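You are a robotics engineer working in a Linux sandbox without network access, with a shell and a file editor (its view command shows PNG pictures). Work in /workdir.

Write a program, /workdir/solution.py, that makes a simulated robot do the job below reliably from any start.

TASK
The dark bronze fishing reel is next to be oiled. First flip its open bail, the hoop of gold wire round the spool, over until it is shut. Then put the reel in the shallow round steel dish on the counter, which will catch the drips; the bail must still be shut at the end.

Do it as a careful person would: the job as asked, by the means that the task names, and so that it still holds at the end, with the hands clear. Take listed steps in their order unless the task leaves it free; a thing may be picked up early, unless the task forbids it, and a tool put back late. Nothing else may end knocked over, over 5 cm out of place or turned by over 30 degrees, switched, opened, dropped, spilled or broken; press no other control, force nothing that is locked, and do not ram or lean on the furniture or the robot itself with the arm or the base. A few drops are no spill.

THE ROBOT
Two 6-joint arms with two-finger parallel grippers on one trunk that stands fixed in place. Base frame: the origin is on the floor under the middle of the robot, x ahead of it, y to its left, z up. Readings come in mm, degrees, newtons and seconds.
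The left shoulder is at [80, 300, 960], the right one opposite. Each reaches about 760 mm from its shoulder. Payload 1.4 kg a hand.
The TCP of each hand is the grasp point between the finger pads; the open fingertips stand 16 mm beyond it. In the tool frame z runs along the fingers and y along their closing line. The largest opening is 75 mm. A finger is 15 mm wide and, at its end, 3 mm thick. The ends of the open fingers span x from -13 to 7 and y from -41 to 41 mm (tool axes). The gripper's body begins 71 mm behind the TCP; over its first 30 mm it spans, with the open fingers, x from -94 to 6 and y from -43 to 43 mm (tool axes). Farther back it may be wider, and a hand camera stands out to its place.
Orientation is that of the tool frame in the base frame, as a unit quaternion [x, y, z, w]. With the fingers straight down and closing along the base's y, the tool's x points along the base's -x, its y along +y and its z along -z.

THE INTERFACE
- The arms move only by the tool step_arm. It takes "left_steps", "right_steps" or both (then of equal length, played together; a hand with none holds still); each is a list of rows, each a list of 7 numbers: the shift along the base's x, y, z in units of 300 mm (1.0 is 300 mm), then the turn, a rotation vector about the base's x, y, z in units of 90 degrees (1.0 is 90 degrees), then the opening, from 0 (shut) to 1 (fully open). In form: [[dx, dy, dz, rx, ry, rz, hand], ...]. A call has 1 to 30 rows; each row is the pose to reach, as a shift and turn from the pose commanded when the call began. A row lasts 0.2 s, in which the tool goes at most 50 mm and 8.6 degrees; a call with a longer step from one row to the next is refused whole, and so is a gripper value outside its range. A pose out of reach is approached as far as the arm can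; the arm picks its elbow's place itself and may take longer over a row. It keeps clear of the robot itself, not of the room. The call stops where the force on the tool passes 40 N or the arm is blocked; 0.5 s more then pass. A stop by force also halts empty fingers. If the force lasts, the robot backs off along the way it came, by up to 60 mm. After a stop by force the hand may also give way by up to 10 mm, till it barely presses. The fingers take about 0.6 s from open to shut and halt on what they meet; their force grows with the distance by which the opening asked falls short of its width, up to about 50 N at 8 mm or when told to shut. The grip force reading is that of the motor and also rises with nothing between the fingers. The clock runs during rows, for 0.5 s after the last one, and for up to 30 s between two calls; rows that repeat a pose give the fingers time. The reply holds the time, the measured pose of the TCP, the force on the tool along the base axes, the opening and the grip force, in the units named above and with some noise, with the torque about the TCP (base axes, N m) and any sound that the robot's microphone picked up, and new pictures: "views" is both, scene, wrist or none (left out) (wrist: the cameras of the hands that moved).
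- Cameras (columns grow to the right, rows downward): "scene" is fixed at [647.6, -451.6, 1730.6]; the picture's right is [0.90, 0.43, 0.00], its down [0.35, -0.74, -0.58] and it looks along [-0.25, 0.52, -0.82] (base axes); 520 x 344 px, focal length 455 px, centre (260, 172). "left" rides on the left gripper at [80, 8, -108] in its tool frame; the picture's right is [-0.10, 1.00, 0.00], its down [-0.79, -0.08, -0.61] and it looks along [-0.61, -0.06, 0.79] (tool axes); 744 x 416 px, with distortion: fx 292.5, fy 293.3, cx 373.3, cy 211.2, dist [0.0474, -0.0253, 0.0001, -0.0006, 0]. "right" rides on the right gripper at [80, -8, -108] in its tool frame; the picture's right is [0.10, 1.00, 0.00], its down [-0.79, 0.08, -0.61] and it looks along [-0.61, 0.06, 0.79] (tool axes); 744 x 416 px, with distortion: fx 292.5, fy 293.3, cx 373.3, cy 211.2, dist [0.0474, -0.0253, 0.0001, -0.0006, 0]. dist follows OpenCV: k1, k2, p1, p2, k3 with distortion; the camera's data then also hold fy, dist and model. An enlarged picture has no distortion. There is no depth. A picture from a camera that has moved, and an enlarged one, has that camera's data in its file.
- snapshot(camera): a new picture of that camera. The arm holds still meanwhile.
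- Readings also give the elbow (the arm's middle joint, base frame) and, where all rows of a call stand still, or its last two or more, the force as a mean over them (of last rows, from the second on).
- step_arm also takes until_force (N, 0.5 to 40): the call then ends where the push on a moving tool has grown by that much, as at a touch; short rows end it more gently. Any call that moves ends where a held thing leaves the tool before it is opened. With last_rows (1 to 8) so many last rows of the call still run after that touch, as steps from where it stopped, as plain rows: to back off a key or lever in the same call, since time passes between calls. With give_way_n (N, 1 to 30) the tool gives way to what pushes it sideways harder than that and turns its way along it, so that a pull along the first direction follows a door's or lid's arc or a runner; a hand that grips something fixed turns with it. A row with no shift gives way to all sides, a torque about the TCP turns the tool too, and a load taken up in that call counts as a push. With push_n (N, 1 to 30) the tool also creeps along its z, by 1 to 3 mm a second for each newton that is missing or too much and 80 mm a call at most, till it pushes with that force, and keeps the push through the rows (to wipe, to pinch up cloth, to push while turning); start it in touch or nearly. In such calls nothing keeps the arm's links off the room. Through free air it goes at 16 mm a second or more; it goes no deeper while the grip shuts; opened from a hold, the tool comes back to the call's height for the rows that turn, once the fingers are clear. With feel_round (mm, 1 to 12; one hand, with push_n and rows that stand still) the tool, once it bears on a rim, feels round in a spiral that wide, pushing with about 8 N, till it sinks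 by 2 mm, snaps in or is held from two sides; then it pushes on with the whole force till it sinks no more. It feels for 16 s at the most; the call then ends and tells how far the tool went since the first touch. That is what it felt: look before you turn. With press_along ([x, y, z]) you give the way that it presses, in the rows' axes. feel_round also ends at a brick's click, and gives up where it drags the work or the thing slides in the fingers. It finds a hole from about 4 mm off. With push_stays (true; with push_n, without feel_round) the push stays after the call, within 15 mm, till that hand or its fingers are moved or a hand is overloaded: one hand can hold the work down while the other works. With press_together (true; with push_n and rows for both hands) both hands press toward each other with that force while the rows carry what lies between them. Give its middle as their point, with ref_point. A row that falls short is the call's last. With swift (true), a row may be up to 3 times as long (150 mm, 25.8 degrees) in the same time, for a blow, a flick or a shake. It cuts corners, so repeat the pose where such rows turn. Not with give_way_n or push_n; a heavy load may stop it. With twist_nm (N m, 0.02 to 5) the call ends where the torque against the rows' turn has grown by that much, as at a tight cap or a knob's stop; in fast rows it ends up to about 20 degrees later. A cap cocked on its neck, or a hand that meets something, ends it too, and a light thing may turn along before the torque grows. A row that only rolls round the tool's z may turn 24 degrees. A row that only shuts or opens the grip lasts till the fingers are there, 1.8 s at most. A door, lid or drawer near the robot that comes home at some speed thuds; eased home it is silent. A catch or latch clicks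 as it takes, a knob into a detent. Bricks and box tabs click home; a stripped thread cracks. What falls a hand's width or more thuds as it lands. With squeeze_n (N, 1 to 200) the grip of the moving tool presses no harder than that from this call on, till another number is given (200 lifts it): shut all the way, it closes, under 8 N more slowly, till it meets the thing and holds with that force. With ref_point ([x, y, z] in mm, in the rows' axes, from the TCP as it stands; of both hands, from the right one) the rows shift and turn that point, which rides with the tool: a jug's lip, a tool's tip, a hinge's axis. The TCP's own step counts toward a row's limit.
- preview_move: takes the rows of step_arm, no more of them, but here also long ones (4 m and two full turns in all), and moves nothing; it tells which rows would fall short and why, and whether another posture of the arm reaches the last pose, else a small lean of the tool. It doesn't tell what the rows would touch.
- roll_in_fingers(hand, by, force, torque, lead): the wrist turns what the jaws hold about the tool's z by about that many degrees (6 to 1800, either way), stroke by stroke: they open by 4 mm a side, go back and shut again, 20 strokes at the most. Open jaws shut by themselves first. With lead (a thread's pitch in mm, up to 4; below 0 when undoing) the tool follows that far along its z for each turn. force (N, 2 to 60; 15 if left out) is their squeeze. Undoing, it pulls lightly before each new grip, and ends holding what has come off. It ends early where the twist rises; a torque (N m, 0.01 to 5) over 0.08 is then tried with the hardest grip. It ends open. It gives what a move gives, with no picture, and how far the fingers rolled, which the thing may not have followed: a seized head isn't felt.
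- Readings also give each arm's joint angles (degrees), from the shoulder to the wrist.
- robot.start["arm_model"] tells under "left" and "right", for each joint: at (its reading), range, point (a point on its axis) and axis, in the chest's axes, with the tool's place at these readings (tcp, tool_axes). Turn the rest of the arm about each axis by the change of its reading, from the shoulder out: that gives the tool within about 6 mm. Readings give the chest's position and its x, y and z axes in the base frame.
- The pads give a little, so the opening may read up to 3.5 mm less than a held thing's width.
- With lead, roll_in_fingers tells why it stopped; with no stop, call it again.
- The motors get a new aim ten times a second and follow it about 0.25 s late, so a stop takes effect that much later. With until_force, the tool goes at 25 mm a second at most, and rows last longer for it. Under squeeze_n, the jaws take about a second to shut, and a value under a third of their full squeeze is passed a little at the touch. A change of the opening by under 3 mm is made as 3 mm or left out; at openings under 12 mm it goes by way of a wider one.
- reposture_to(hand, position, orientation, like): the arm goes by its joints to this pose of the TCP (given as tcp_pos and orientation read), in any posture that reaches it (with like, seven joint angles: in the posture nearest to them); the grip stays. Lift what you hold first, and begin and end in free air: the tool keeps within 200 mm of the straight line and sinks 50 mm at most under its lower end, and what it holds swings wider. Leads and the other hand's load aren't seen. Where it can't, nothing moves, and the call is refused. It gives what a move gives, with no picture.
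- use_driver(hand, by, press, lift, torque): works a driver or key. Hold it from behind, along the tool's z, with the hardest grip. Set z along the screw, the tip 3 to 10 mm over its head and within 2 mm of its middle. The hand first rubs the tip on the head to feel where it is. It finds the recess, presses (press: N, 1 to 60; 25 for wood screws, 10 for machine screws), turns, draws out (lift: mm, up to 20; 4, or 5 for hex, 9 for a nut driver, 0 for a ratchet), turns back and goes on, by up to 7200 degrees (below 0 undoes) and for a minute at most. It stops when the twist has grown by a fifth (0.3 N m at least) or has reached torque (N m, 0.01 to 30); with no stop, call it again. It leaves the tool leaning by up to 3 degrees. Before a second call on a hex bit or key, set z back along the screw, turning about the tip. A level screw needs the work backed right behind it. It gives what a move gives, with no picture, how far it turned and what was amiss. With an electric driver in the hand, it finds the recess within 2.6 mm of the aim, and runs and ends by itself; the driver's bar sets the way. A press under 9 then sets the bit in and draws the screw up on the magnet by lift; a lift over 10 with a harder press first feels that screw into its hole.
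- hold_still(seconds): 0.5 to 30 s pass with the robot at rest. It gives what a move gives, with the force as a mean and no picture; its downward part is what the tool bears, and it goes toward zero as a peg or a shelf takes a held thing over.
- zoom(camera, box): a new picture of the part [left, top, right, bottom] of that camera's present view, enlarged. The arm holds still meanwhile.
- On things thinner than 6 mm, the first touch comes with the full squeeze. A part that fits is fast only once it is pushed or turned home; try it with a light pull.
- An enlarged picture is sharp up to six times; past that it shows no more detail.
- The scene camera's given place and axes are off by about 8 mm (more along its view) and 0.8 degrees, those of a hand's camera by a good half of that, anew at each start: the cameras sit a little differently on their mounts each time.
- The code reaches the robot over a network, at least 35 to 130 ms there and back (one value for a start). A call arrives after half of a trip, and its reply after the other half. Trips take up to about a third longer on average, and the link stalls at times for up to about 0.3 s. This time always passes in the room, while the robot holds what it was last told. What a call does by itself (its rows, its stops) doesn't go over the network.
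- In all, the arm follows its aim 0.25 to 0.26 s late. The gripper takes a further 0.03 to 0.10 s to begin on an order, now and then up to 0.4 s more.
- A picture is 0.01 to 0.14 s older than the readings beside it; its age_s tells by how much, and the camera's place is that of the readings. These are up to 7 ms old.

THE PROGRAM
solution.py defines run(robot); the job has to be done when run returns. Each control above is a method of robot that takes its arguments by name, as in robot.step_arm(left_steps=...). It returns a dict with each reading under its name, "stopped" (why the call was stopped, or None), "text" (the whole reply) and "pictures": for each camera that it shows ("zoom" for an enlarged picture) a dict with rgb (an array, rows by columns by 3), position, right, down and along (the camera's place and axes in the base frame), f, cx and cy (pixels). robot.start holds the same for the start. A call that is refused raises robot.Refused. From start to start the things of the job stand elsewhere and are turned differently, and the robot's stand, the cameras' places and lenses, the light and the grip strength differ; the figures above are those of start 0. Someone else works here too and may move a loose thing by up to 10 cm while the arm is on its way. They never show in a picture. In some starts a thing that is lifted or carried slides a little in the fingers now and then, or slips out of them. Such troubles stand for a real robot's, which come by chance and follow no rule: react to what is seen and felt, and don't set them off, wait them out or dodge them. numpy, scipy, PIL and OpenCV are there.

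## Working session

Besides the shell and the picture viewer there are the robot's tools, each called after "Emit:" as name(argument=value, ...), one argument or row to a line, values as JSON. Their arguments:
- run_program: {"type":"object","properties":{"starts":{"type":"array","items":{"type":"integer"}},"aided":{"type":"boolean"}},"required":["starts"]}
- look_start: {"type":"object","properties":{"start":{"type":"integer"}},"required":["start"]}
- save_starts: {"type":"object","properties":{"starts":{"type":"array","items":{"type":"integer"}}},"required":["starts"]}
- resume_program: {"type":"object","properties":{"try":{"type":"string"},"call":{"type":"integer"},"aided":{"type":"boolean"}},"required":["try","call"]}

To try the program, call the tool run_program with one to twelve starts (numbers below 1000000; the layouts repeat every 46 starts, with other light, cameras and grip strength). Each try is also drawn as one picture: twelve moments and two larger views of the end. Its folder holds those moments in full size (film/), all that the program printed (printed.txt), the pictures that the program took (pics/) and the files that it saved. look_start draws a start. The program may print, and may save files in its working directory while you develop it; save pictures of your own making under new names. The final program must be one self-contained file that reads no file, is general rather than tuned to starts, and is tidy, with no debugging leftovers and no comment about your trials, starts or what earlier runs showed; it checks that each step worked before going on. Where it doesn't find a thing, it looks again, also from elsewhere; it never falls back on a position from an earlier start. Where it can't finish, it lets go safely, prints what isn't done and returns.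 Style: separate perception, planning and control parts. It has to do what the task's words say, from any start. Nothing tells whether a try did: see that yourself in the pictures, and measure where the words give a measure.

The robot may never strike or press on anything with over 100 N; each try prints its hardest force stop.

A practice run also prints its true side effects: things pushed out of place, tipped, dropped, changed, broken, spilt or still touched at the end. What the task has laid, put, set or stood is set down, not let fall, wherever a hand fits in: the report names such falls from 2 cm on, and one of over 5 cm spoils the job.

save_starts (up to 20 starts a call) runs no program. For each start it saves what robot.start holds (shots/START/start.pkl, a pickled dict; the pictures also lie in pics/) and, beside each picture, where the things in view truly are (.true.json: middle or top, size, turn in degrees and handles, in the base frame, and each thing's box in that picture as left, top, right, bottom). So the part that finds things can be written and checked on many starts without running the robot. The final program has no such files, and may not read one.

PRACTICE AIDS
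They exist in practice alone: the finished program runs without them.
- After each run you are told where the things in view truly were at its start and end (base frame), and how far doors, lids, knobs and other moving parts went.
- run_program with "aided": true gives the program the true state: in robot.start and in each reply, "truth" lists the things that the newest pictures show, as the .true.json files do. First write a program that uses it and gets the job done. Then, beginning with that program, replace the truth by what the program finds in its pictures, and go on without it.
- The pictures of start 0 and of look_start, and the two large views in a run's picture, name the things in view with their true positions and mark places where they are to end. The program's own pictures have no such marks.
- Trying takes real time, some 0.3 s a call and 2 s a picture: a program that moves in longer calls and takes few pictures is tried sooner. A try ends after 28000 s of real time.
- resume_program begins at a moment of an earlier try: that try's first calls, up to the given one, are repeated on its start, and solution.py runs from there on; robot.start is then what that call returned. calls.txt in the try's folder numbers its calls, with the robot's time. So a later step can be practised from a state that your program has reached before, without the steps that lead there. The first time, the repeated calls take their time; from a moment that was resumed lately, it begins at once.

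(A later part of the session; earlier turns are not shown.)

View /workdir/runs/020_start44/film.png

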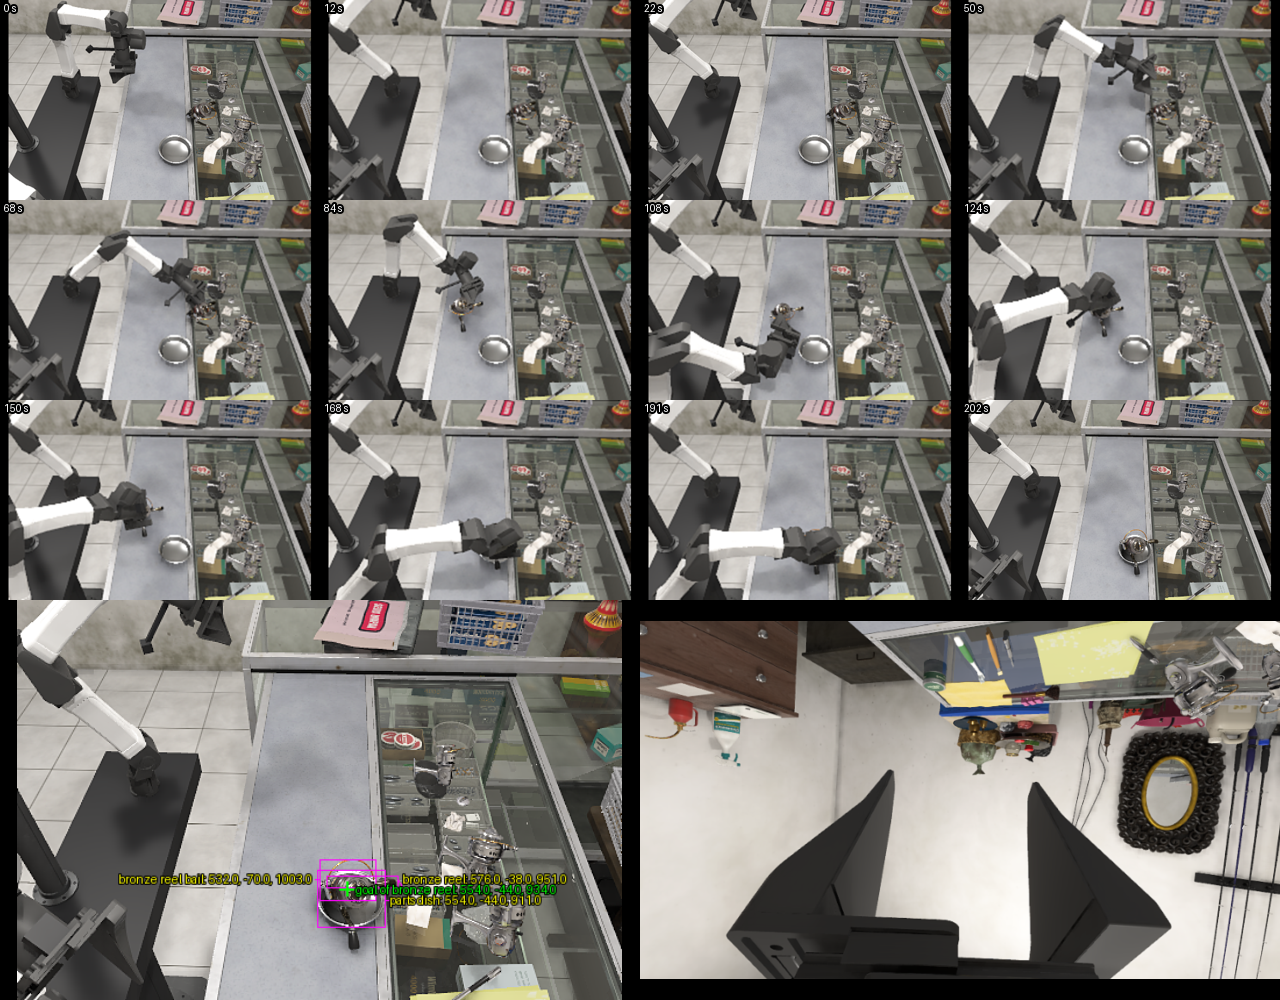

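Emit:
run_program(
  starts=[47,48,49,50,53,55,56,58,59,61,62,64],
  aided=true,
)

```text
start 47: the program ran to its end; ended at 152 s after 67 calls; force stops 0; side effects: none; picture: runs/021_start47/film.png
truly, at the start (base frame, mm): bronze reel bail middle [661.0, 131.0, 987.0], turned to 118.0 degrees (shut 0.0, open 118.0); bronze reel middle [588.0, 134.0, 949.0], turned -138.0 degrees; parts dish middle [561.0, -121.0, 911.0], turned -14.0 degrees; bronze reel drag knob middle [641.0, 145.0, 1002.0], turned -138.0 degrees; bronze reel spool middle [631.0, 129.0, 980.0], turned -138.0 degrees; bronze reel rotor middle [622.0, 115.0, 960.0], turned to -1.8 degrees (shut 0.0, open 360.0); bronze reel crank middle [640.0, 130.0, 917.0], turned to -0.3 degrees (shut 0.0, open 360.0); bronze reel anti-reverse switch middle [630.0, 84.0, 944.0], turned to -22.0 degrees (shut -22.0, open 22.0); bronze reel grip middle [681.0, 167.0, 917.0], turned to 1.8 degrees (shut 0.0, open 360.0)
truly, at the end (base frame, mm): bronze reel bail middle [586.0, -124.0, 1004.0], turned to -0.0 degrees (shut 0.0, open 118.0); bronze reel middle [540.0, -100.0, 951.0], turned -141.0 degrees; parts dish middle [561.0, -121.0, 911.0], turned -14.0 degrees
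truly, parts that move: bronze reel bail turns from 0 (shut) to 118 (open) degrees: 118 at the start, -0 to 118 on the way, -0 at the end; bronze reel rotor turns from 0 (shut) to 360 (open) degrees: -1.8 at the start, -3.5 to 2.6 on the way, 2.6 at the end; bronze reel crank turns from 0 (shut) to 360 (open) degrees: -0.3 at the start, -0.7 to 0.5 on the way, 0.5 at the end; bronze reel anti-reverse switch turns from -22 (shut) to 22 (open) degrees: -22 at the start, -22 to -22 on the way, -22 at the end; bronze reel grip turns from 0 (shut) to 360 (open) degrees: 1.8 at the start, 1.8 to 10.6 on the way, 8.5 at the end; small silver reel rotor turns from 0 (shut) to 360 (open) degrees: -0 at the start, -0 to -0 on the way, -0 at the end; small silver reel bail turns from 0 (shut) to 118 (open) degrees: -0 at the start, -0 to -0 on the way, -0 at the end; large silver reel bail turns from 0 (shut) to 118 (open) degrees: -0 at the start, -0 to -0 on the way, -0 at the end
Done: the bail is shut and the reel lies in the dish.
Fl(63,9) Ll(67,21) calls 67 t 151 cpu 58 fails 0

start 48: the program ran to its end; ended at 144 s after 74 calls; force stops 0; side effects: none; picture: runs/021_start48/film.png
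truly, at the start (base frame, mm): bronze reel bail middle [415.0, 27.0, 987.0], turned to 118.0 degrees (shut 0.0, open 118.0); bronze reel middle [475.0, 67.0, 949.0], turned 78.0 degrees; parts dish middle [396.0, -280.0, 911.0], turned -7.0 degrees; bronze reel anti-reverse switch middle [412.0, 83.0, 944.0], turned to -22.0 degrees (shut -22.0, open 22.0); bronze reel rotor middle [436.0, 62.0, 960.0], turned to -1.8 degrees (shut 0.0, open 360.0); bronze reel spool middle [438.0, 46.0, 980.0], turned 78.0 degrees; bronze reel drag knob middle [439.0, 28.0, 1002.0], turned 78.0 degrees; bronze reel crank middle [430.0, 40.0, 917.0], turned to -0.3 degrees (shut 0.0, open 360.0); bronze reel grip middle [420.0, -14.0, 917.0], turned to 1.9 degrees (shut 0.0, open 360.0)
truly, at the end (base frame, mm): bronze reel bail middle [364.0, -292.0, 1003.0], turned to -0.0 degrees (shut 0.0, open 118.0); bronze reel middle [418.0, -287.0, 951.0], turned 70.0 degrees; parts dish middle [396.0, -281.0, 911.0], turned -7.0 degrees; bronze reel drag knob middle [380.0, -326.0, 1004.0], turned 70.0 degrees; bronze reel spool middle [380.0, -306.0, 982.0], turned 70.0 degrees; bronze reel rotor middle [379.0, -289.0, 963.0], turned to -3.4 degrees (shut 0.0, open 360.0); bronze reel anti-reverse switch middle [356.0, -266.0, 950.0], turned to -22.0 degrees (shut -22.0, open 22.0); bronze reel grip middle [353.0, -361.0, 917.0], turned to 3.5 degrees (shut 0.0, open 360.0); bronze reel crank middle [369.0, -309.0, 920.0], turned to -0.7 degrees (shut 0.0, open 360.0)
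truly, parts that move: bronze reel bail turns from 0 (shut) to 118 (open) degrees: 118 at the start, -0 to 118 on the way, -0 at the end; bronze reel anti-reverse switch turns from -22 (shut) to 22 (open) degrees: -22 at the start, -22 to -22 on the way, -22 at the end; bronze reel rotor turns from 0 (shut) to 360 (open) degrees: -1.8 at the start, -3.5 to -1.8 on the way, -3.4 at the end; bronze reel crank turns from 0 (shut) to 360 (open) degrees: -0.3 at the start, -0.7 to -0.3 on the way, -0.7 at the end; bronze reel grip turns from 0 (shut) to 360 (open) degrees: 1.9 at the start, 1.9 to 3.5 on the way, 3.5 at the end; medium silver reel rotor turns from 0 (shut) to 360 (open) degrees: -0 at the start, -0 to -0 on the way, -0 at the end; medium silver reel crank turns from 0 (shut) to 360 (open) degrees: -0 at the start, -0 to -0 on the way, -0 at the end; small silver reel rotor turns from 0 (shut) to 360 (open) degrees: -0 at the start, -0 to -0 on the way, -0 at the end
Done: the bail is shut and the reel lies in the dish.
Fr(-5,27) Lr(-64,40) calls 74 t 143 cpu 53 fails 0

start 49: the program ran to its end; ended at 138 s after 65 calls; force stops 0; side effects: none; picture: runs/021_start49/film.png
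truly, at the start (base frame, mm): bronze reel bail middle [457.0, -52.0, 987.0], turned to 118.0 degrees (shut 0.0, open 118.0); bronze reel middle [499.0, 7.0, 949.0], turned 100.0 degrees; parts dish middle [412.0, -173.0, 911.0], turned 1.0 degrees; bronze reel anti-reverse switch middle [434.0, -2.0, 944.0], turned to -22.0 degrees (shut -22.0, open 22.0); bronze reel rotor middle [465.0, -12.0, 960.0], turned to 0.7 degrees (shut 0.0, open 360.0); bronze reel spool middle [472.0, -27.0, 980.0], turned 100.0 degrees; bronze reel drag knob middle [480.0, -43.0, 1002.0], turned 100.0 degrees; bronze reel crank middle [467.0, -35.0, 917.0], turned to 0.1 degrees (shut 0.0, open 360.0); bronze reel grip middle [477.0, -89.0, 917.0], turned to 4.2 degrees (shut 0.0, open 360.0)
truly, at the end (base frame, mm): bronze reel bail middle [390.0, -194.0, 1004.0], turned to -0.0 degrees (shut 0.0, open 118.0); bronze reel middle [439.0, -171.0, 951.0], turned 91.0 degrees; parts dish middle [412.0, -172.0, 911.0], turned 1.0 degrees; bronze reel drag knob middle [418.0, -221.0, 1003.0], turned 91.0 degrees; bronze reel spool middle [410.0, -203.0, 982.0], turned 91.0 degrees; bronze reel grip middle [404.0, -263.0, 917.0], turned to 7.4 degrees (shut 0.0, open 360.0); bronze reel rotor middle [403.0, -187.0, 963.0], turned to -1.9 degrees (shut 0.0, open 360.0); bronze reel anti-reverse switch middle [373.0, -173.0, 950.0], turned to -22.0 degrees (shut -22.0, open 22.0); bronze reel crank middle [401.0, -208.0, 920.0], turned to -0.4 degrees (shut 0.0, open 360.0)
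truly, parts that move: bronze reel bail turns from 0 (shut) to 118 (open) degrees: 118 at the start, -0 to 118 on the way, -0 at the end; bronze reel anti-reverse switch turns from -22 (shut) to 22 (open) degrees: -22 at the start, -22 to -22 on the way, -22 at the end; bronze reel rotor turns from 0 (shut) to 360 (open) degrees: 0.7 at the start, -2 to 0.7 on the way, -1.9 at the end; bronze reel crank turns from 0 (shut) to 360 (open) degrees: 0.1 at the start, -0.4 to 0.1 on the way, -0.4 at the end; bronze reel grip turns from 0 (shut) to 360 (open) degrees: 4.2 at the start, 4.2 to 7.4 on the way, 7.4 at the end; large silver reel bail turns from 0 (shut) to 118 (open) degrees: -0 at the start, -0 to -0 on the way, -0 at the end; medium silver reel rotor turns from 0 (shut) to 360 (open) degrees: -0 at the start, -0 to -0 on the way, -0 at the end; large silver reel rotor turns from 0 (shut) to 360 (open) degrees: 0 at the start, 0 to 0 on the way, 0 at the end
Done: the bail is shut and the reel lies in the dish.
Fr(-41,11) Lr(-64,40) calls 65 t 137 cpu 56 fails 1

start 50: the program ran to its end; ended at 161 s after 73 calls; force stops 0; side effects: none; picture: runs/021_start50/film.png
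truly, at the start (base frame, mm): bronze reel bail middle [484.0, 181.0, 987.0], turned to 118.0 degrees (shut 0.0, open 118.0); bronze reel middle [441.0, 123.0, 949.0], turned -82.0 degrees; parts dish middle [475.0, -256.0, 911.0], turned -94.0 degrees; bronze reel grip middle [466.0, 218.0, 917.0], turned to 2.0 degrees (shut 0.0, open 360.0); bronze reel crank middle [474.0, 164.0, 917.0], turned to -0.4 degrees (shut 0.0, open 360.0); bronze reel drag knob middle [462.0, 173.0, 1002.0], turned -82.0 degrees; bronze reel spool middle [469.0, 156.0, 980.0], turned -82.0 degrees; bronze reel rotor middle [476.0, 141.0, 960.0], turned to -1.9 degrees (shut 0.0, open 360.0)
truly, at the end (base frame, mm): bronze reel bail middle [496.0, -240.0, 1003.0], turned to -0.0 degrees (shut 0.0, open 118.0); bronze reel middle [443.0, -254.0, 951.0], turned -101.0 degrees; parts dish middle [475.0, -256.0, 911.0], turned -94.0 degrees; bronze reel drag knob middle [474.0, -210.0, 1003.0], turned -101.0 degrees; bronze reel spool middle [478.0, -229.0, 982.0], turned -101.0 degrees; bronze reel rotor middle [481.0, -246.0, 963.0], turned to -3.4 degrees (shut 0.0, open 360.0); bronze reel crank middle [488.0, -225.0, 920.0], turned to -0.7 degrees (shut 0.0, open 360.0); bronze reel grip middle [495.0, -171.0, 917.0], turned to 5.0 degrees (shut 0.0, open 360.0)
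truly, parts that move: bronze reel bail turns from 0 (shut) to 118 (open) degrees: 118 at the start, -0 to 118 on the way, -0 at the end; bronze reel grip turns from 0 (shut) to 360 (open) degrees: 2 at the start, 2 to 5 on the way, 5 at the end; bronze reel crank turns from 0 (shut) to 360 (open) degrees: -0.4 at the start, -0.7 to -0.4 on the way, -0.7 at the end; bronze reel rotor turns from 0 (shut) to 360 (open) degrees: -1.9 at the start, -3.5 to -1.9 on the way, -3.4 at the end; small silver reel rotor turns from 0 (shut) to 360 (open) degrees: -0 at the start, -0 to -0 on the way, -0 at the end; small silver reel crank turns from 0 (shut) to 360 (open) degrees: -0 at the start, -0 to -0 on the way, -0 at the end; small silver reel bail turns from 0 (shut) to 118 (open) degrees: -0 at the start, -0 to -0 on the way, -0 at the end; small silver reel grip turns from 0 (shut) to 360 (open) degrees: 0 at the start, 0 to 0 on the way, 0 at the end
Done: the bail is shut and the reel lies in the dish.
Fl(14,12) Ll(55,31) calls 73 t 160 cpu 58 fails 0

start 53: the program ran to its end; ended at 136 s after 73 calls; force stops 0; side effects: none; picture: runs/021_start53/film.png
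truly, at the start (base frame, mm): bronze reel bail middle [620.0, 174.0, 987.0], turned to 118.0 degrees (shut 0.0, open 118.0); bronze reel middle [556.0, 209.0, 949.0], turned -164.0 degrees; parts dish middle [434.0, -278.0, 911.0], turned 171.0 degrees; bronze reel rotor middle [579.0, 177.0, 960.0], turned to -1.8 degrees (shut 0.0, open 360.0); bronze reel spool middle [593.0, 185.0, 980.0], turned -164.0 degrees; bronze reel drag knob middle [608.0, 195.0, 1002.0], turned -164.0 degrees; bronze reel crank middle [601.0, 182.0, 917.0], turned to -0.3 degrees (shut 0.0, open 360.0); bronze reel grip middle [654.0, 197.0, 917.0], turned to 1.9 degrees (shut 0.0, open 360.0)
truly, at the end (base frame, mm): bronze reel bail middle [588.0, 164.0, 1000.0], turned to -0.0 degrees (shut 0.0, open 118.0); bronze reel middle [555.0, 210.0, 949.0], turned -164.0 degrees; parts dish middle [434.0, -278.0, 911.0], turned 171.0 degrees; bronze reel drag knob middle [607.0, 197.0, 1002.0], turned -164.0 degrees
truly, parts that move: bronze reel bail turns from 0 (shut) to 118 (open) degrees: 118 at the start, -0 to 118 on the way, -0 at the end; bronze reel rotor turns from 0 (shut) to 360 (open) degrees: -1.8 at the start, -1.8 to 0.2 on the way, -1.7 at the end; bronze reel crank turns from 0 (shut) to 360 (open) degrees: -0.3 at the start, -0.3 to 0 on the way, -0.3 at the end; bronze reel grip turns from 0 (shut) to 360 (open) degrees: 1.9 at the start, 1.4 to 10.6 on the way, 10.6 at the end; bronze reel anti-reverse switch turns from -22 (shut) to 22 (open) degrees: -22 at the start, -22 to -22 on the way, -22 at the end; small silver reel rotor turns from 0 (shut) to 360 (open) degrees: -0 at the start, -0 to -0 on the way, -0 at the end; small silver reel crank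 turns from 0 (shut) to 360 (open) degrees: -0 at the start, -0 to -0 on the way, -0 at the end; small silver reel bail turns from 0 (shut) to 118 (open) degrees: -0 at the start, -0 to -0 on the way, -0 at the end
Setback: neither hand gets at the reel
Setback: neither hand gets at the reel
Setback: neither hand gets at the reel
Setback: neither hand gets at the reel
Setback: neither hand gets at the reel
Setback: neither hand gets at the reel
Setback: neither hand gets at the reel
Setback: neither hand gets at the reel
Setback: neither hand gets at the reel
Setback: neither hand gets at the reel
Setback: neither hand gets at the reel
Setback: neither hand gets at the reel
Setback: neither hand gets at the reel
Setback: neither hand gets at the reel
Setback: neither hand gets at the reel
Not done: putting the reel in the dish
Fl(86,14) calls 73 t 110 cpu 69 fails 0

start 55: the program ran to its end; ended at 156 s after 69 calls; force stops 0; side effects: none; picture: runs/021_start55/film.png
truly, at the start (base frame, mm): bronze reel bail middle [617.0, 224.0, 986.0], turned to 118.0 degrees (shut 0.0, open 118.0); bronze reel middle [566.0, 173.0, 949.0], turned -91.0 degrees; parts dish middle [566.0, -157.0, 911.0], turned 161.0 degrees; bronze reel drag knob middle [593.0, 219.0, 1002.0], turned -91.0 degrees; bronze reel spool middle [598.0, 201.0, 980.0], turned -91.0 degrees; bronze reel grip middle [605.0, 263.0, 917.0], turned to 1.6 degrees (shut 0.0, open 360.0); bronze reel rotor middle [603.0, 185.0, 960.0], turned to -2.8 degrees (shut 0.0, open 360.0); bronze reel crank middle [604.0, 208.0, 917.0], turned to -0.5 degrees (shut 0.0, open 360.0)
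truly, at the end (base frame, mm): bronze reel bail middle [590.0, -144.0, 1003.0], turned to -0.0 degrees (shut 0.0, open 118.0); bronze reel middle [537.0, -158.0, 951.0], turned -101.0 degrees; parts dish middle [566.0, -157.0, 911.0], turned 161.0 degrees; bronze reel drag knob middle [567.0, -113.0, 1003.0], turned -101.0 degrees
truly, parts that move: bronze reel bail turns from 0 (shut) to 118 (open) degrees: 118 at the start, -0 to 118 on the way, -0 at the end; bronze reel grip turns from 0 (shut) to 360 (open) degrees: 1.6 at the start, 1.6 to 4.8 on the way, 4.7 at the end; bronze reel rotor turns from 0 (shut) to 360 (open) degrees: -2.8 at the start, -3.5 to -2.8 on the way, -3.4 at the end; bronze reel crank turns from 0 (shut) to 360 (open) degrees: -0.5 at the start, -0.7 to -0.5 on the way, -0.7 at the end; small silver reel rotor turns from 0 (shut) to 360 (open) degrees: -0 at the start, -0 to -0 on the way, -0 at the end; small silver reel crank turns from 0 (shut) to 360 (open) degrees: -0 at the start, -0 to -0 on the way, -0 at the end; small silver reel bail turns from 0 (shut) to 118 (open) degrees: -0 at the start, -0 to -0 on the way, -0 at the end; small silver reel grip turns from 0 (shut) to 360 (open) degrees: 0 at the start, 0 to 0 on the way, 0 at the end
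Done: the bail is shut and the reel lies in the dish.
Fl(28,5) Ll(61,37) calls 69 t 155 cpu 59 fails 2

start 56: the program ran to its end; ended at 162 s after 73 calls; force stops 0; side effects: none; picture: runs/021_start56/film.png
truly, at the start (base frame, mm): bronze reel bail middle [592.0, 269.0, 986.0], turned to 118.0 degrees (shut 0.0, open 118.0); bronze reel middle [532.0, 227.0, 949.0], turned -101.0 degrees; parts dish middle [627.0, -161.0, 911.0], turned 78.0 degrees; bronze reel grip middle [586.0, 310.0, 917.0], turned to 1.7 degrees (shut 0.0, open 360.0); bronze reel rotor middle [571.0, 233.0, 960.0], turned to -2.8 degrees (shut 0.0, open 360.0); bronze reel spool middle [569.0, 249.0, 980.0], turned -101.0 degrees
truly, at the end (base frame, mm): bronze reel bail middle [651.0, -151.0, 1003.0], turned to -0.0 degrees (shut 0.0, open 118.0); bronze reel middle [597.0, -155.0, 951.0], turned -111.0 degrees; parts dish middle [627.0, -162.0, 911.0], turned 77.0 degrees
truly, parts that move: bronze reel bail turns from 0 (shut) to 118 (open) degrees: 118 at the start, -0 to 118 on the way, -0 at the end; bronze reel grip turns from 0 (shut) to 360 (open) degrees: 1.7 at the start, 1.7 to 5.8 on the way, 5.8 at the end; bronze reel rotor turns from 0 (shut) to 360 (open) degrees: -2.8 at the start, -3.6 to -2.8 on the way, -3 at the end; bronze reel crank turns from 0 (shut) to 360 (open) degrees: -0.5 at the start, -0.7 to -0.5 on the way, -0.6 at the end; small silver reel rotor turns from 0 (shut) to 360 (open) degrees: -0 at the start, -0 to -0 on the way, -0 at the end; small silver reel crank turns from 0 (shut) to 360 (open) degrees: -0 at the start, -0 to -0 on the way, -0 at the end; small silver reel grip turns from 0 (shut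) to 360 (open) degrees: 0 at the start, 0 to 0 on the way, 0 at the end; small silver reel bail turns from 0 (shut) to 118 (open) degrees: -0 at the start, -0 to -0 on the way, -0 at the end
Done: the bail is shut and the reel lies in the dish.
Fl(52,8) Ll(67,21) calls 73 t 161 cpu 58 fails 0

start 58: the program ran to its end; ended at 229 s after 106 calls; force stops 0; side effects: none; picture: runs/021_start58/film.png
truly, at the start (base frame, mm): bronze reel bail middle [653.0, 120.0, 987.0], turned to 118.0 degrees (shut 0.0, open 118.0); bronze reel middle [590.0, 157.0, 949.0], turned -166.0 degrees; parts dish middle [517.0, -227.0, 911.0], turned -140.0 degrees; bronze reel rotor middle [612.0, 124.0, 960.0], turned to -1.8 degrees (shut 0.0, open 360.0); bronze reel spool middle [626.0, 132.0, 980.0], turned -166.0 degrees; bronze reel drag knob middle [642.0, 142.0, 1002.0], turned -166.0 degrees; bronze reel anti-reverse switch middle [604.0, 93.0, 944.0], turned to -22.0 degrees (shut -22.0, open 22.0); bronze reel crank middle [634.0, 128.0, 917.0], turned to -0.3 degrees (shut 0.0, open 360.0); bronze reel grip middle [687.0, 142.0, 917.0], turned to 1.9 degrees (shut 0.0, open 360.0)
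truly, at the end (base frame, mm): bronze reel bail middle [544.0, -216.0, 1003.0], turned to -0.0 degrees (shut 0.0, open 118.0); bronze reel middle [490.0, -220.0, 951.0], turned -111.0 degrees; parts dish middle [517.0, -227.0, 911.0], turned -140.0 degrees; bronze reel drag knob middle [528.0, -182.0, 1003.0], turned -111.0 degrees; bronze reel spool middle [528.0, -202.0, 982.0], turned -111.0 degrees; bronze reel rotor middle [529.0, -219.0, 963.0], turned to -3.5 degrees (shut 0.0, open 360.0); bronze reel anti-reverse switch middle [551.0, -243.0, 950.0], turned to -22.0 degrees (shut -22.0, open 22.0); bronze reel crank middle [539.0, -200.0, 920.0], turned to -0.7 degrees (shut 0.0, open 360.0)
truly, parts that move: bronze reel bail turns from 0 (shut) to 118 (open) degrees: 118 at the start, -0 to 118 on the way, -0 at the end; bronze reel rotor turns from 0 (shut) to 360 (open) degrees: -1.8 at the start, -3.5 to -1.8 on the way, -3.5 at the end; bronze reel anti-reverse switch turns from -22 (shut) to 22 (open) degrees: -22 at the start, -22 to -22 on the way, -22 at the end; bronze reel crank turns from 0 (shut) to 360 (open) degrees: -0.3 at the start, -0.7 to -0.3 on the way, -0.7 at the end; bronze reel grip turns from 0 (shut) to 360 (open) degrees: 1.9 at the start, 1.8 to 4.4 on the way, 4.4 at the end; small silver reel rotor turns from 0 (shut) to 360 (open) degrees: -0 at the start, -0 to -0 on the way, -0 at the end; small silver reel bail turns from 0 (shut) to 118 (open) degrees: -0 at the start, -0 to -0 on the way, -0 at the end; small silver reel crank turns from 0 (shut) to 360 (open) degrees: -0 at the start, -0 to -0 on the way, -0 at the end
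Done: the bail is shut and the reel lies in the dish.
Tl(132,15) Fl(49,6) Ll(55,31) calls 106 t 228 cpu 74 fails 0

start 59: the program ran to its end; ended at 223 s after 108 calls; force stops 0; side effects: none; picture: runs/021_start59/film.png
truly, at the start (base frame, mm): bronze reel bail middle [701.0, 211.0, 987.0], turned to 118.0 degrees (shut 0.0, open 118.0); bronze reel middle [636.0, 242.0, 949.0], turned -161.0 degrees; parts dish middle [529.0, -146.0, 911.0], turned 64.0 degrees; bronze reel rotor middle [660.0, 211.0, 960.0], turned to -1.8 degrees (shut 0.0, open 360.0); bronze reel crank middle [682.0, 217.0, 917.0], turned to -0.3 degrees (shut 0.0, open 360.0); bronze reel spool middle [673.0, 220.0, 980.0], turned -161.0 degrees; bronze reel drag knob middle [688.0, 231.0, 1002.0], turned -161.0 degrees; bronze reel grip middle [734.0, 236.0, 917.0], turned to 1.9 degrees (shut 0.0, open 360.0)
truly, at the end (base frame, mm): bronze reel bail middle [560.0, -137.0, 1003.0], turned to -0.0 degrees (shut 0.0, open 118.0); bronze reel middle [507.0, -143.0, 950.0], turned -110.0 degrees; parts dish middle [531.0, -148.0, 911.0], turned 64.0 degrees
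truly, parts that move: bronze reel bail turns from 0 (shut) to 118 (open) degrees: 118 at the start, -0 to 118 on the way, -0 at the end; bronze reel rotor turns from 0 (shut) to 360 (open) degrees: -1.8 at the start, -3.4 to -1.4 on the way, -3.4 at the end; bronze reel crank turns from 0 (shut) to 360 (open) degrees: -0.3 at the start, -0.7 to -0.3 on the way, -0.7 at the end; bronze reel grip turns from 0 (shut) to 360 (open) degrees: 1.9 at the start, 1.9 to 6.8 on the way, 6.8 at the end; bronze reel anti-reverse switch turns from -22 (shut) to 22 (open) degrees: -22 at the start, -22 to -22 on the way, -22 at the end; medium silver reel rotor turns from 0 (shut) to 360 (open) degrees: -0 at the start, -0 to -0 on the way, -0 at the end; medium silver reel crank turns from 0 (shut) to 360 (open) degrees: -0 at the start, -0 to -0 on the way, -0 at the end; medium silver reel grip turns from 0 (shut) to 360 (open) degrees: 0 at the start, 0 to 0 on the way, 0 at the end
Done: the bail is shut and the reel lies in the dish.
Tl(132,15) Fl(40,15) Ll(61,37) calls 108 t 221 cpu 71 fails 0

start 61: the program ran to its end; ended at 144 s after 72 calls; force stops 0; side effects: none; picture: runs/021_start61/film.png
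truly, at the start (base frame, mm): bronze reel bail middle [539.0, 79.0, 986.0], turned to 118.0 degrees (shut 0.0, open 118.0); bronze reel middle [594.0, 126.0, 949.0], turned 84.0 degrees; parts dish middle [518.0, -113.0, 911.0], turned 25.0 degrees; bronze reel rotor middle [556.0, 116.0, 960.0], turned to -2.8 degrees (shut 0.0, open 360.0); bronze reel crank middle [553.0, 93.0, 917.0], turned to -0.5 degrees (shut 0.0, open 360.0); bronze reel spool middle [559.0, 100.0, 980.0], turned 84.0 degrees; bronze reel drag knob middle [563.0, 82.0, 1002.0], turned 84.0 degrees; bronze reel grip middle [548.0, 39.0, 917.0], turned to 1.8 degrees (shut 0.0, open 360.0)
truly, at the end (base frame, mm): bronze reel bail middle [493.0, -130.0, 1004.0], turned to -0.0 degrees (shut 0.0, open 118.0); bronze reel middle [544.0, -116.0, 951.0], turned 80.0 degrees; parts dish middle [518.0, -113.0, 911.0], turned 25.0 degrees; bronze reel drag knob middle [514.0, -161.0, 1003.0], turned 80.0 degrees; bronze reel spool middle [510.0, -142.0, 982.0], turned 80.0 degrees; bronze reel grip middle [493.0, -200.0, 917.0], turned to 8.5 degrees (shut 0.0, open 360.0); bronze reel rotor middle [507.0, -125.0, 963.0], turned to -0.8 degrees (shut 0.0, open 360.0)
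truly, parts that move: bronze reel bail turns from 0 (shut) to 118 (open) degrees: 118 at the start, -0 to 118 on the way, -0 at the end; bronze reel rotor turns from 0 (shut) to 360 (open) degrees: -2.8 at the start, -3.1 to -0.6 on the way, -0.8 at the end; bronze reel crank turns from 0 (shut) to 360 (open) degrees: -0.5 at the start, -0.6 to -0.1 on the way, -0.2 at the end; bronze reel grip turns from 0 (shut) to 360 (open) degrees: 1.8 at the start, 1.8 to 8.5 on the way, 8.5 at the end; large silver reel bail turns from 0 (shut) to 118 (open) degrees: -0 at the start, -0 to -0 on the way, -0 at the end; medium silver reel rotor turns from 0 (shut) to 360 (open) degrees: -0 at the start, -0 to -0 on the way, -0 at the end; medium silver reel bail turns from 0 (shut) to 118 (open) degrees: -0 at the start, -0 to -0 on the way, -0 at the end; bronze reel anti-reverse switch turns from -22 (shut) to 22 (open) degrees: -22 at the start, -22 to -22 on the way, -22 at the end
Done: the bail is shut and the reel lies in the dish.
Fr(-40,11) Lr(-78,30) calls 72 t 144 cpu 53 fails 0

start 62: the program ran to its end; ended at 294 s after 138 calls; force stops 0; side effects: none; picture: runs/021_start62/film.png
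truly, at the start (base frame, mm): bronze reel bail middle [651.0, -13.0, 986.0], turned to 118.0 degrees (shut 0.0, open 118.0); bronze reel middle [618.0, 53.0, 949.0], turned 161.0 degrees; parts dish middle [557.0, -179.0, 911.0], turned 105.0 degrees; bronze reel rotor middle [618.0, 13.0, 960.0], turned to -2.8 degrees (shut 0.0, open 360.0); bronze reel anti-reverse switch middle [595.0, -9.0, 944.0], turned to -22.0 degrees (shut -22.0, open 22.0); bronze reel spool middle [635.0, 12.0, 980.0], turned 161.0 degrees
truly, at the end (base frame, mm): bronze reel bail middle [583.0, -161.0, 1003.0], turned to -0.0 degrees (shut 0.0, open 118.0); bronze reel middle [534.0, -185.0, 951.0], turned -89.0 degrees; parts dish middle [558.0, -180.0, 911.0], turned 105.0 degrees; bronze reel drag knob middle [555.0, -135.0, 1003.0], turned -89.0 degrees; bronze reel spool middle [563.0, -153.0, 982.0], turned -89.0 degrees; bronze reel rotor middle [570.0, -169.0, 963.0], turned to -3.3 degrees (shut 0.0, open 360.0)
truly, parts that move: bronze reel bail turns from 0 (shut) to 118 (open) degrees: 118 at the start, -0 to 118 on the way, -0 at the end; bronze reel rotor turns from 0 (shut) to 360 (open) degrees: -2.8 at the start, -3.5 to -1.7 on the way, -3.3 at the end; bronze reel anti-reverse switch turns from -22 (shut) to 22 (open) degrees: -22 at the start, -22 to -22 on the way, -22 at the end; bronze reel crank turns from 0 (shut) to 360 (open) degrees: -0.5 at the start, -0.7 to -0.3 on the way, -0.6 at the end; bronze reel grip turns from 0 (shut) to 360 (open) degrees: 1.7 at the start, 1.6 to 30 on the way, 29.2 at the end; medium silver reel rotor turns from 0 (shut) to 360 (open) degrees: -0 at the start, -0 to -0 on the way, -0 at the end; medium silver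 reel bail turns from 0 (shut) to 118 (open) degrees: -0 at the start, -0 to -0 on the way, -0 at the end; small silver reel rotor turns from 0 (shut) to 360 (open) degrees: -0 at the start, -0 to -0 on the way, -0 at the end
Setback: no place was found to which the reel can be carried
Done: the bail is shut and the reel lies in the dish.
Tl(132,15) Tr(179,17) Fl(52,8) Ll(55,31) calls 138 t 293 cpu 96 fails 0

start 64: the program ran to its end; ended at 157 s after 76 calls; force stops 0; side effects: none; picture: runs/021_start64/film.png
truly, at the start (base frame, mm): bronze reel bail middle [564.0, 73.0, 986.0], turned to 118.0 degrees (shut 0.0, open 118.0); bronze reel middle [496.0, 100.0, 949.0], turned -157.0 degrees; parts dish middle [477.0, -157.0, 911.0], turned 84.0 degrees; bronze reel rotor middle [522.0, 71.0, 960.0], turned to -2.7 degrees (shut 0.0, open 360.0); bronze reel crank middle [544.0, 78.0, 917.0], turned to -0.5 degrees (shut 0.0, open 360.0); bronze reel spool middle [535.0, 81.0, 980.0], turned -157.0 degrees; bronze reel drag knob middle [549.0, 93.0, 1002.0], turned -157.0 degrees; bronze reel grip middle [594.0, 100.0, 917.0], turned to 1.6 degrees (shut 0.0, open 360.0)
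truly, at the end (base frame, mm): bronze reel bail middle [505.0, -168.0, 1003.0], turned to -0.0 degrees (shut 0.0, open 118.0); bronze reel middle [461.0, -136.0, 951.0], turned -151.0 degrees; parts dish middle [478.0, -158.0, 911.0], turned 84.0 degrees; bronze reel anti-reverse switch middle [494.0, -193.0, 950.0], turned to -22.0 degrees (shut -22.0, open 22.0); bronze reel rotor middle [492.0, -160.0, 963.0], turned to -3.5 degrees (shut 0.0, open 360.0); bronze reel spool middle [503.0, -146.0, 982.0], turned -151.0 degrees; bronze reel drag knob middle [515.0, -131.0, 1003.0], turned -151.0 degrees
truly, parts that move: bronze reel bail turns from 0 (shut) to 118 (open) degrees: 118 at the start, -0 to 118 on the way, -0 at the end; bronze reel rotor turns from 0 (shut) to 360 (open) degrees: -2.7 at the start, -3.6 to -2.7 on the way, -3.5 at the end; bronze reel crank turns from 0 (shut) to 360 (open) degrees: -0.5 at the start, -0.7 to -0.5 on the way, -0.7 at the end; bronze reel grip turns from 0 (shut) to 360 (open) degrees: 1.6 at the start, 1.6 to 9.6 on the way, 3.6 at the end; medium silver reel rotor turns from 0 (shut) to 360 (open) degrees: -0 at the start, -0 to -0 on the way, -0 at the end; medium silver reel bail turns from 0 (shut) to 118 (open) degrees: -0 at the start, -0 to -0 on the way, -0 at the end; large silver reel bail turns from 0 (shut) to 118 (open) degrees: -0 at the start, -0 to -0 on the way, -0 at the end; medium silver reel crank turns from 0 (shut) to 360 (open) degrees: -0 at the start, -0 to -0 on the way, -0 at the end
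Done: the bail is shut and the reel lies in the dish.
Fl(63,21) Ll(61,37) calls 76 t 156 cpu 58 fails 0
```

```bash
cd /workdir; ls; ls src dev; wc -l src/*.py; cat dev/mk.sh
```

```text
__pycache__
dev
pics
runs
shots
solution.py
src
start0
viz
dev:
bundle.py
dbg.py
dv.py
e1.py
e2.py
e3.py
err.py
errfit.py
fing.py
fit0.pkl
fit1.pkl
frame.py
g.py
lay.py
lib.py
mk.sh
model0.py
model1.py
mont.py
p1.py
p2.py
rect.py
s6_old.py
servo.py
servo2.py
sheet.py
sim.py
t1.py
t10.py
t11.py
t12.py
t13.py
t14.py
t2.py
t3.py
t4.py
t5.py
t6.py
t7.py
t8.py
t9.py
top.py
vis.py
w0.py
x0.py
x1.py
x2.py
x3.py

src:
s1_geometry.py
s2_shapes.py
s3_vision.py
s4_belief.py
s5_eyes.py
s6_plan.py
s7_control.py
s8_job.py
  161 src/s1_geometry.py
  236 src/s2_shapes.py
  220 src/s3_vision.py
  109 src/s4_belief.py
  174 src/s5_eyes.py
  397 src/s6_plan.py
  115 src/s7_control.py
  267 src/s8_job.py
 1679 total
#!/bin/bash
# mk.sh: final build; mk.sh w0 [more]: with the development wrapper
cd /workdir; extra=""; [ $# -gt 0 ] && extra=dev/dbg.py; for n in "$@"; do extra="$extra dev/$n.py"; done
cat src/s[1-8]*.py $extra > solution.py; python3 -m py_compile solution.py
```

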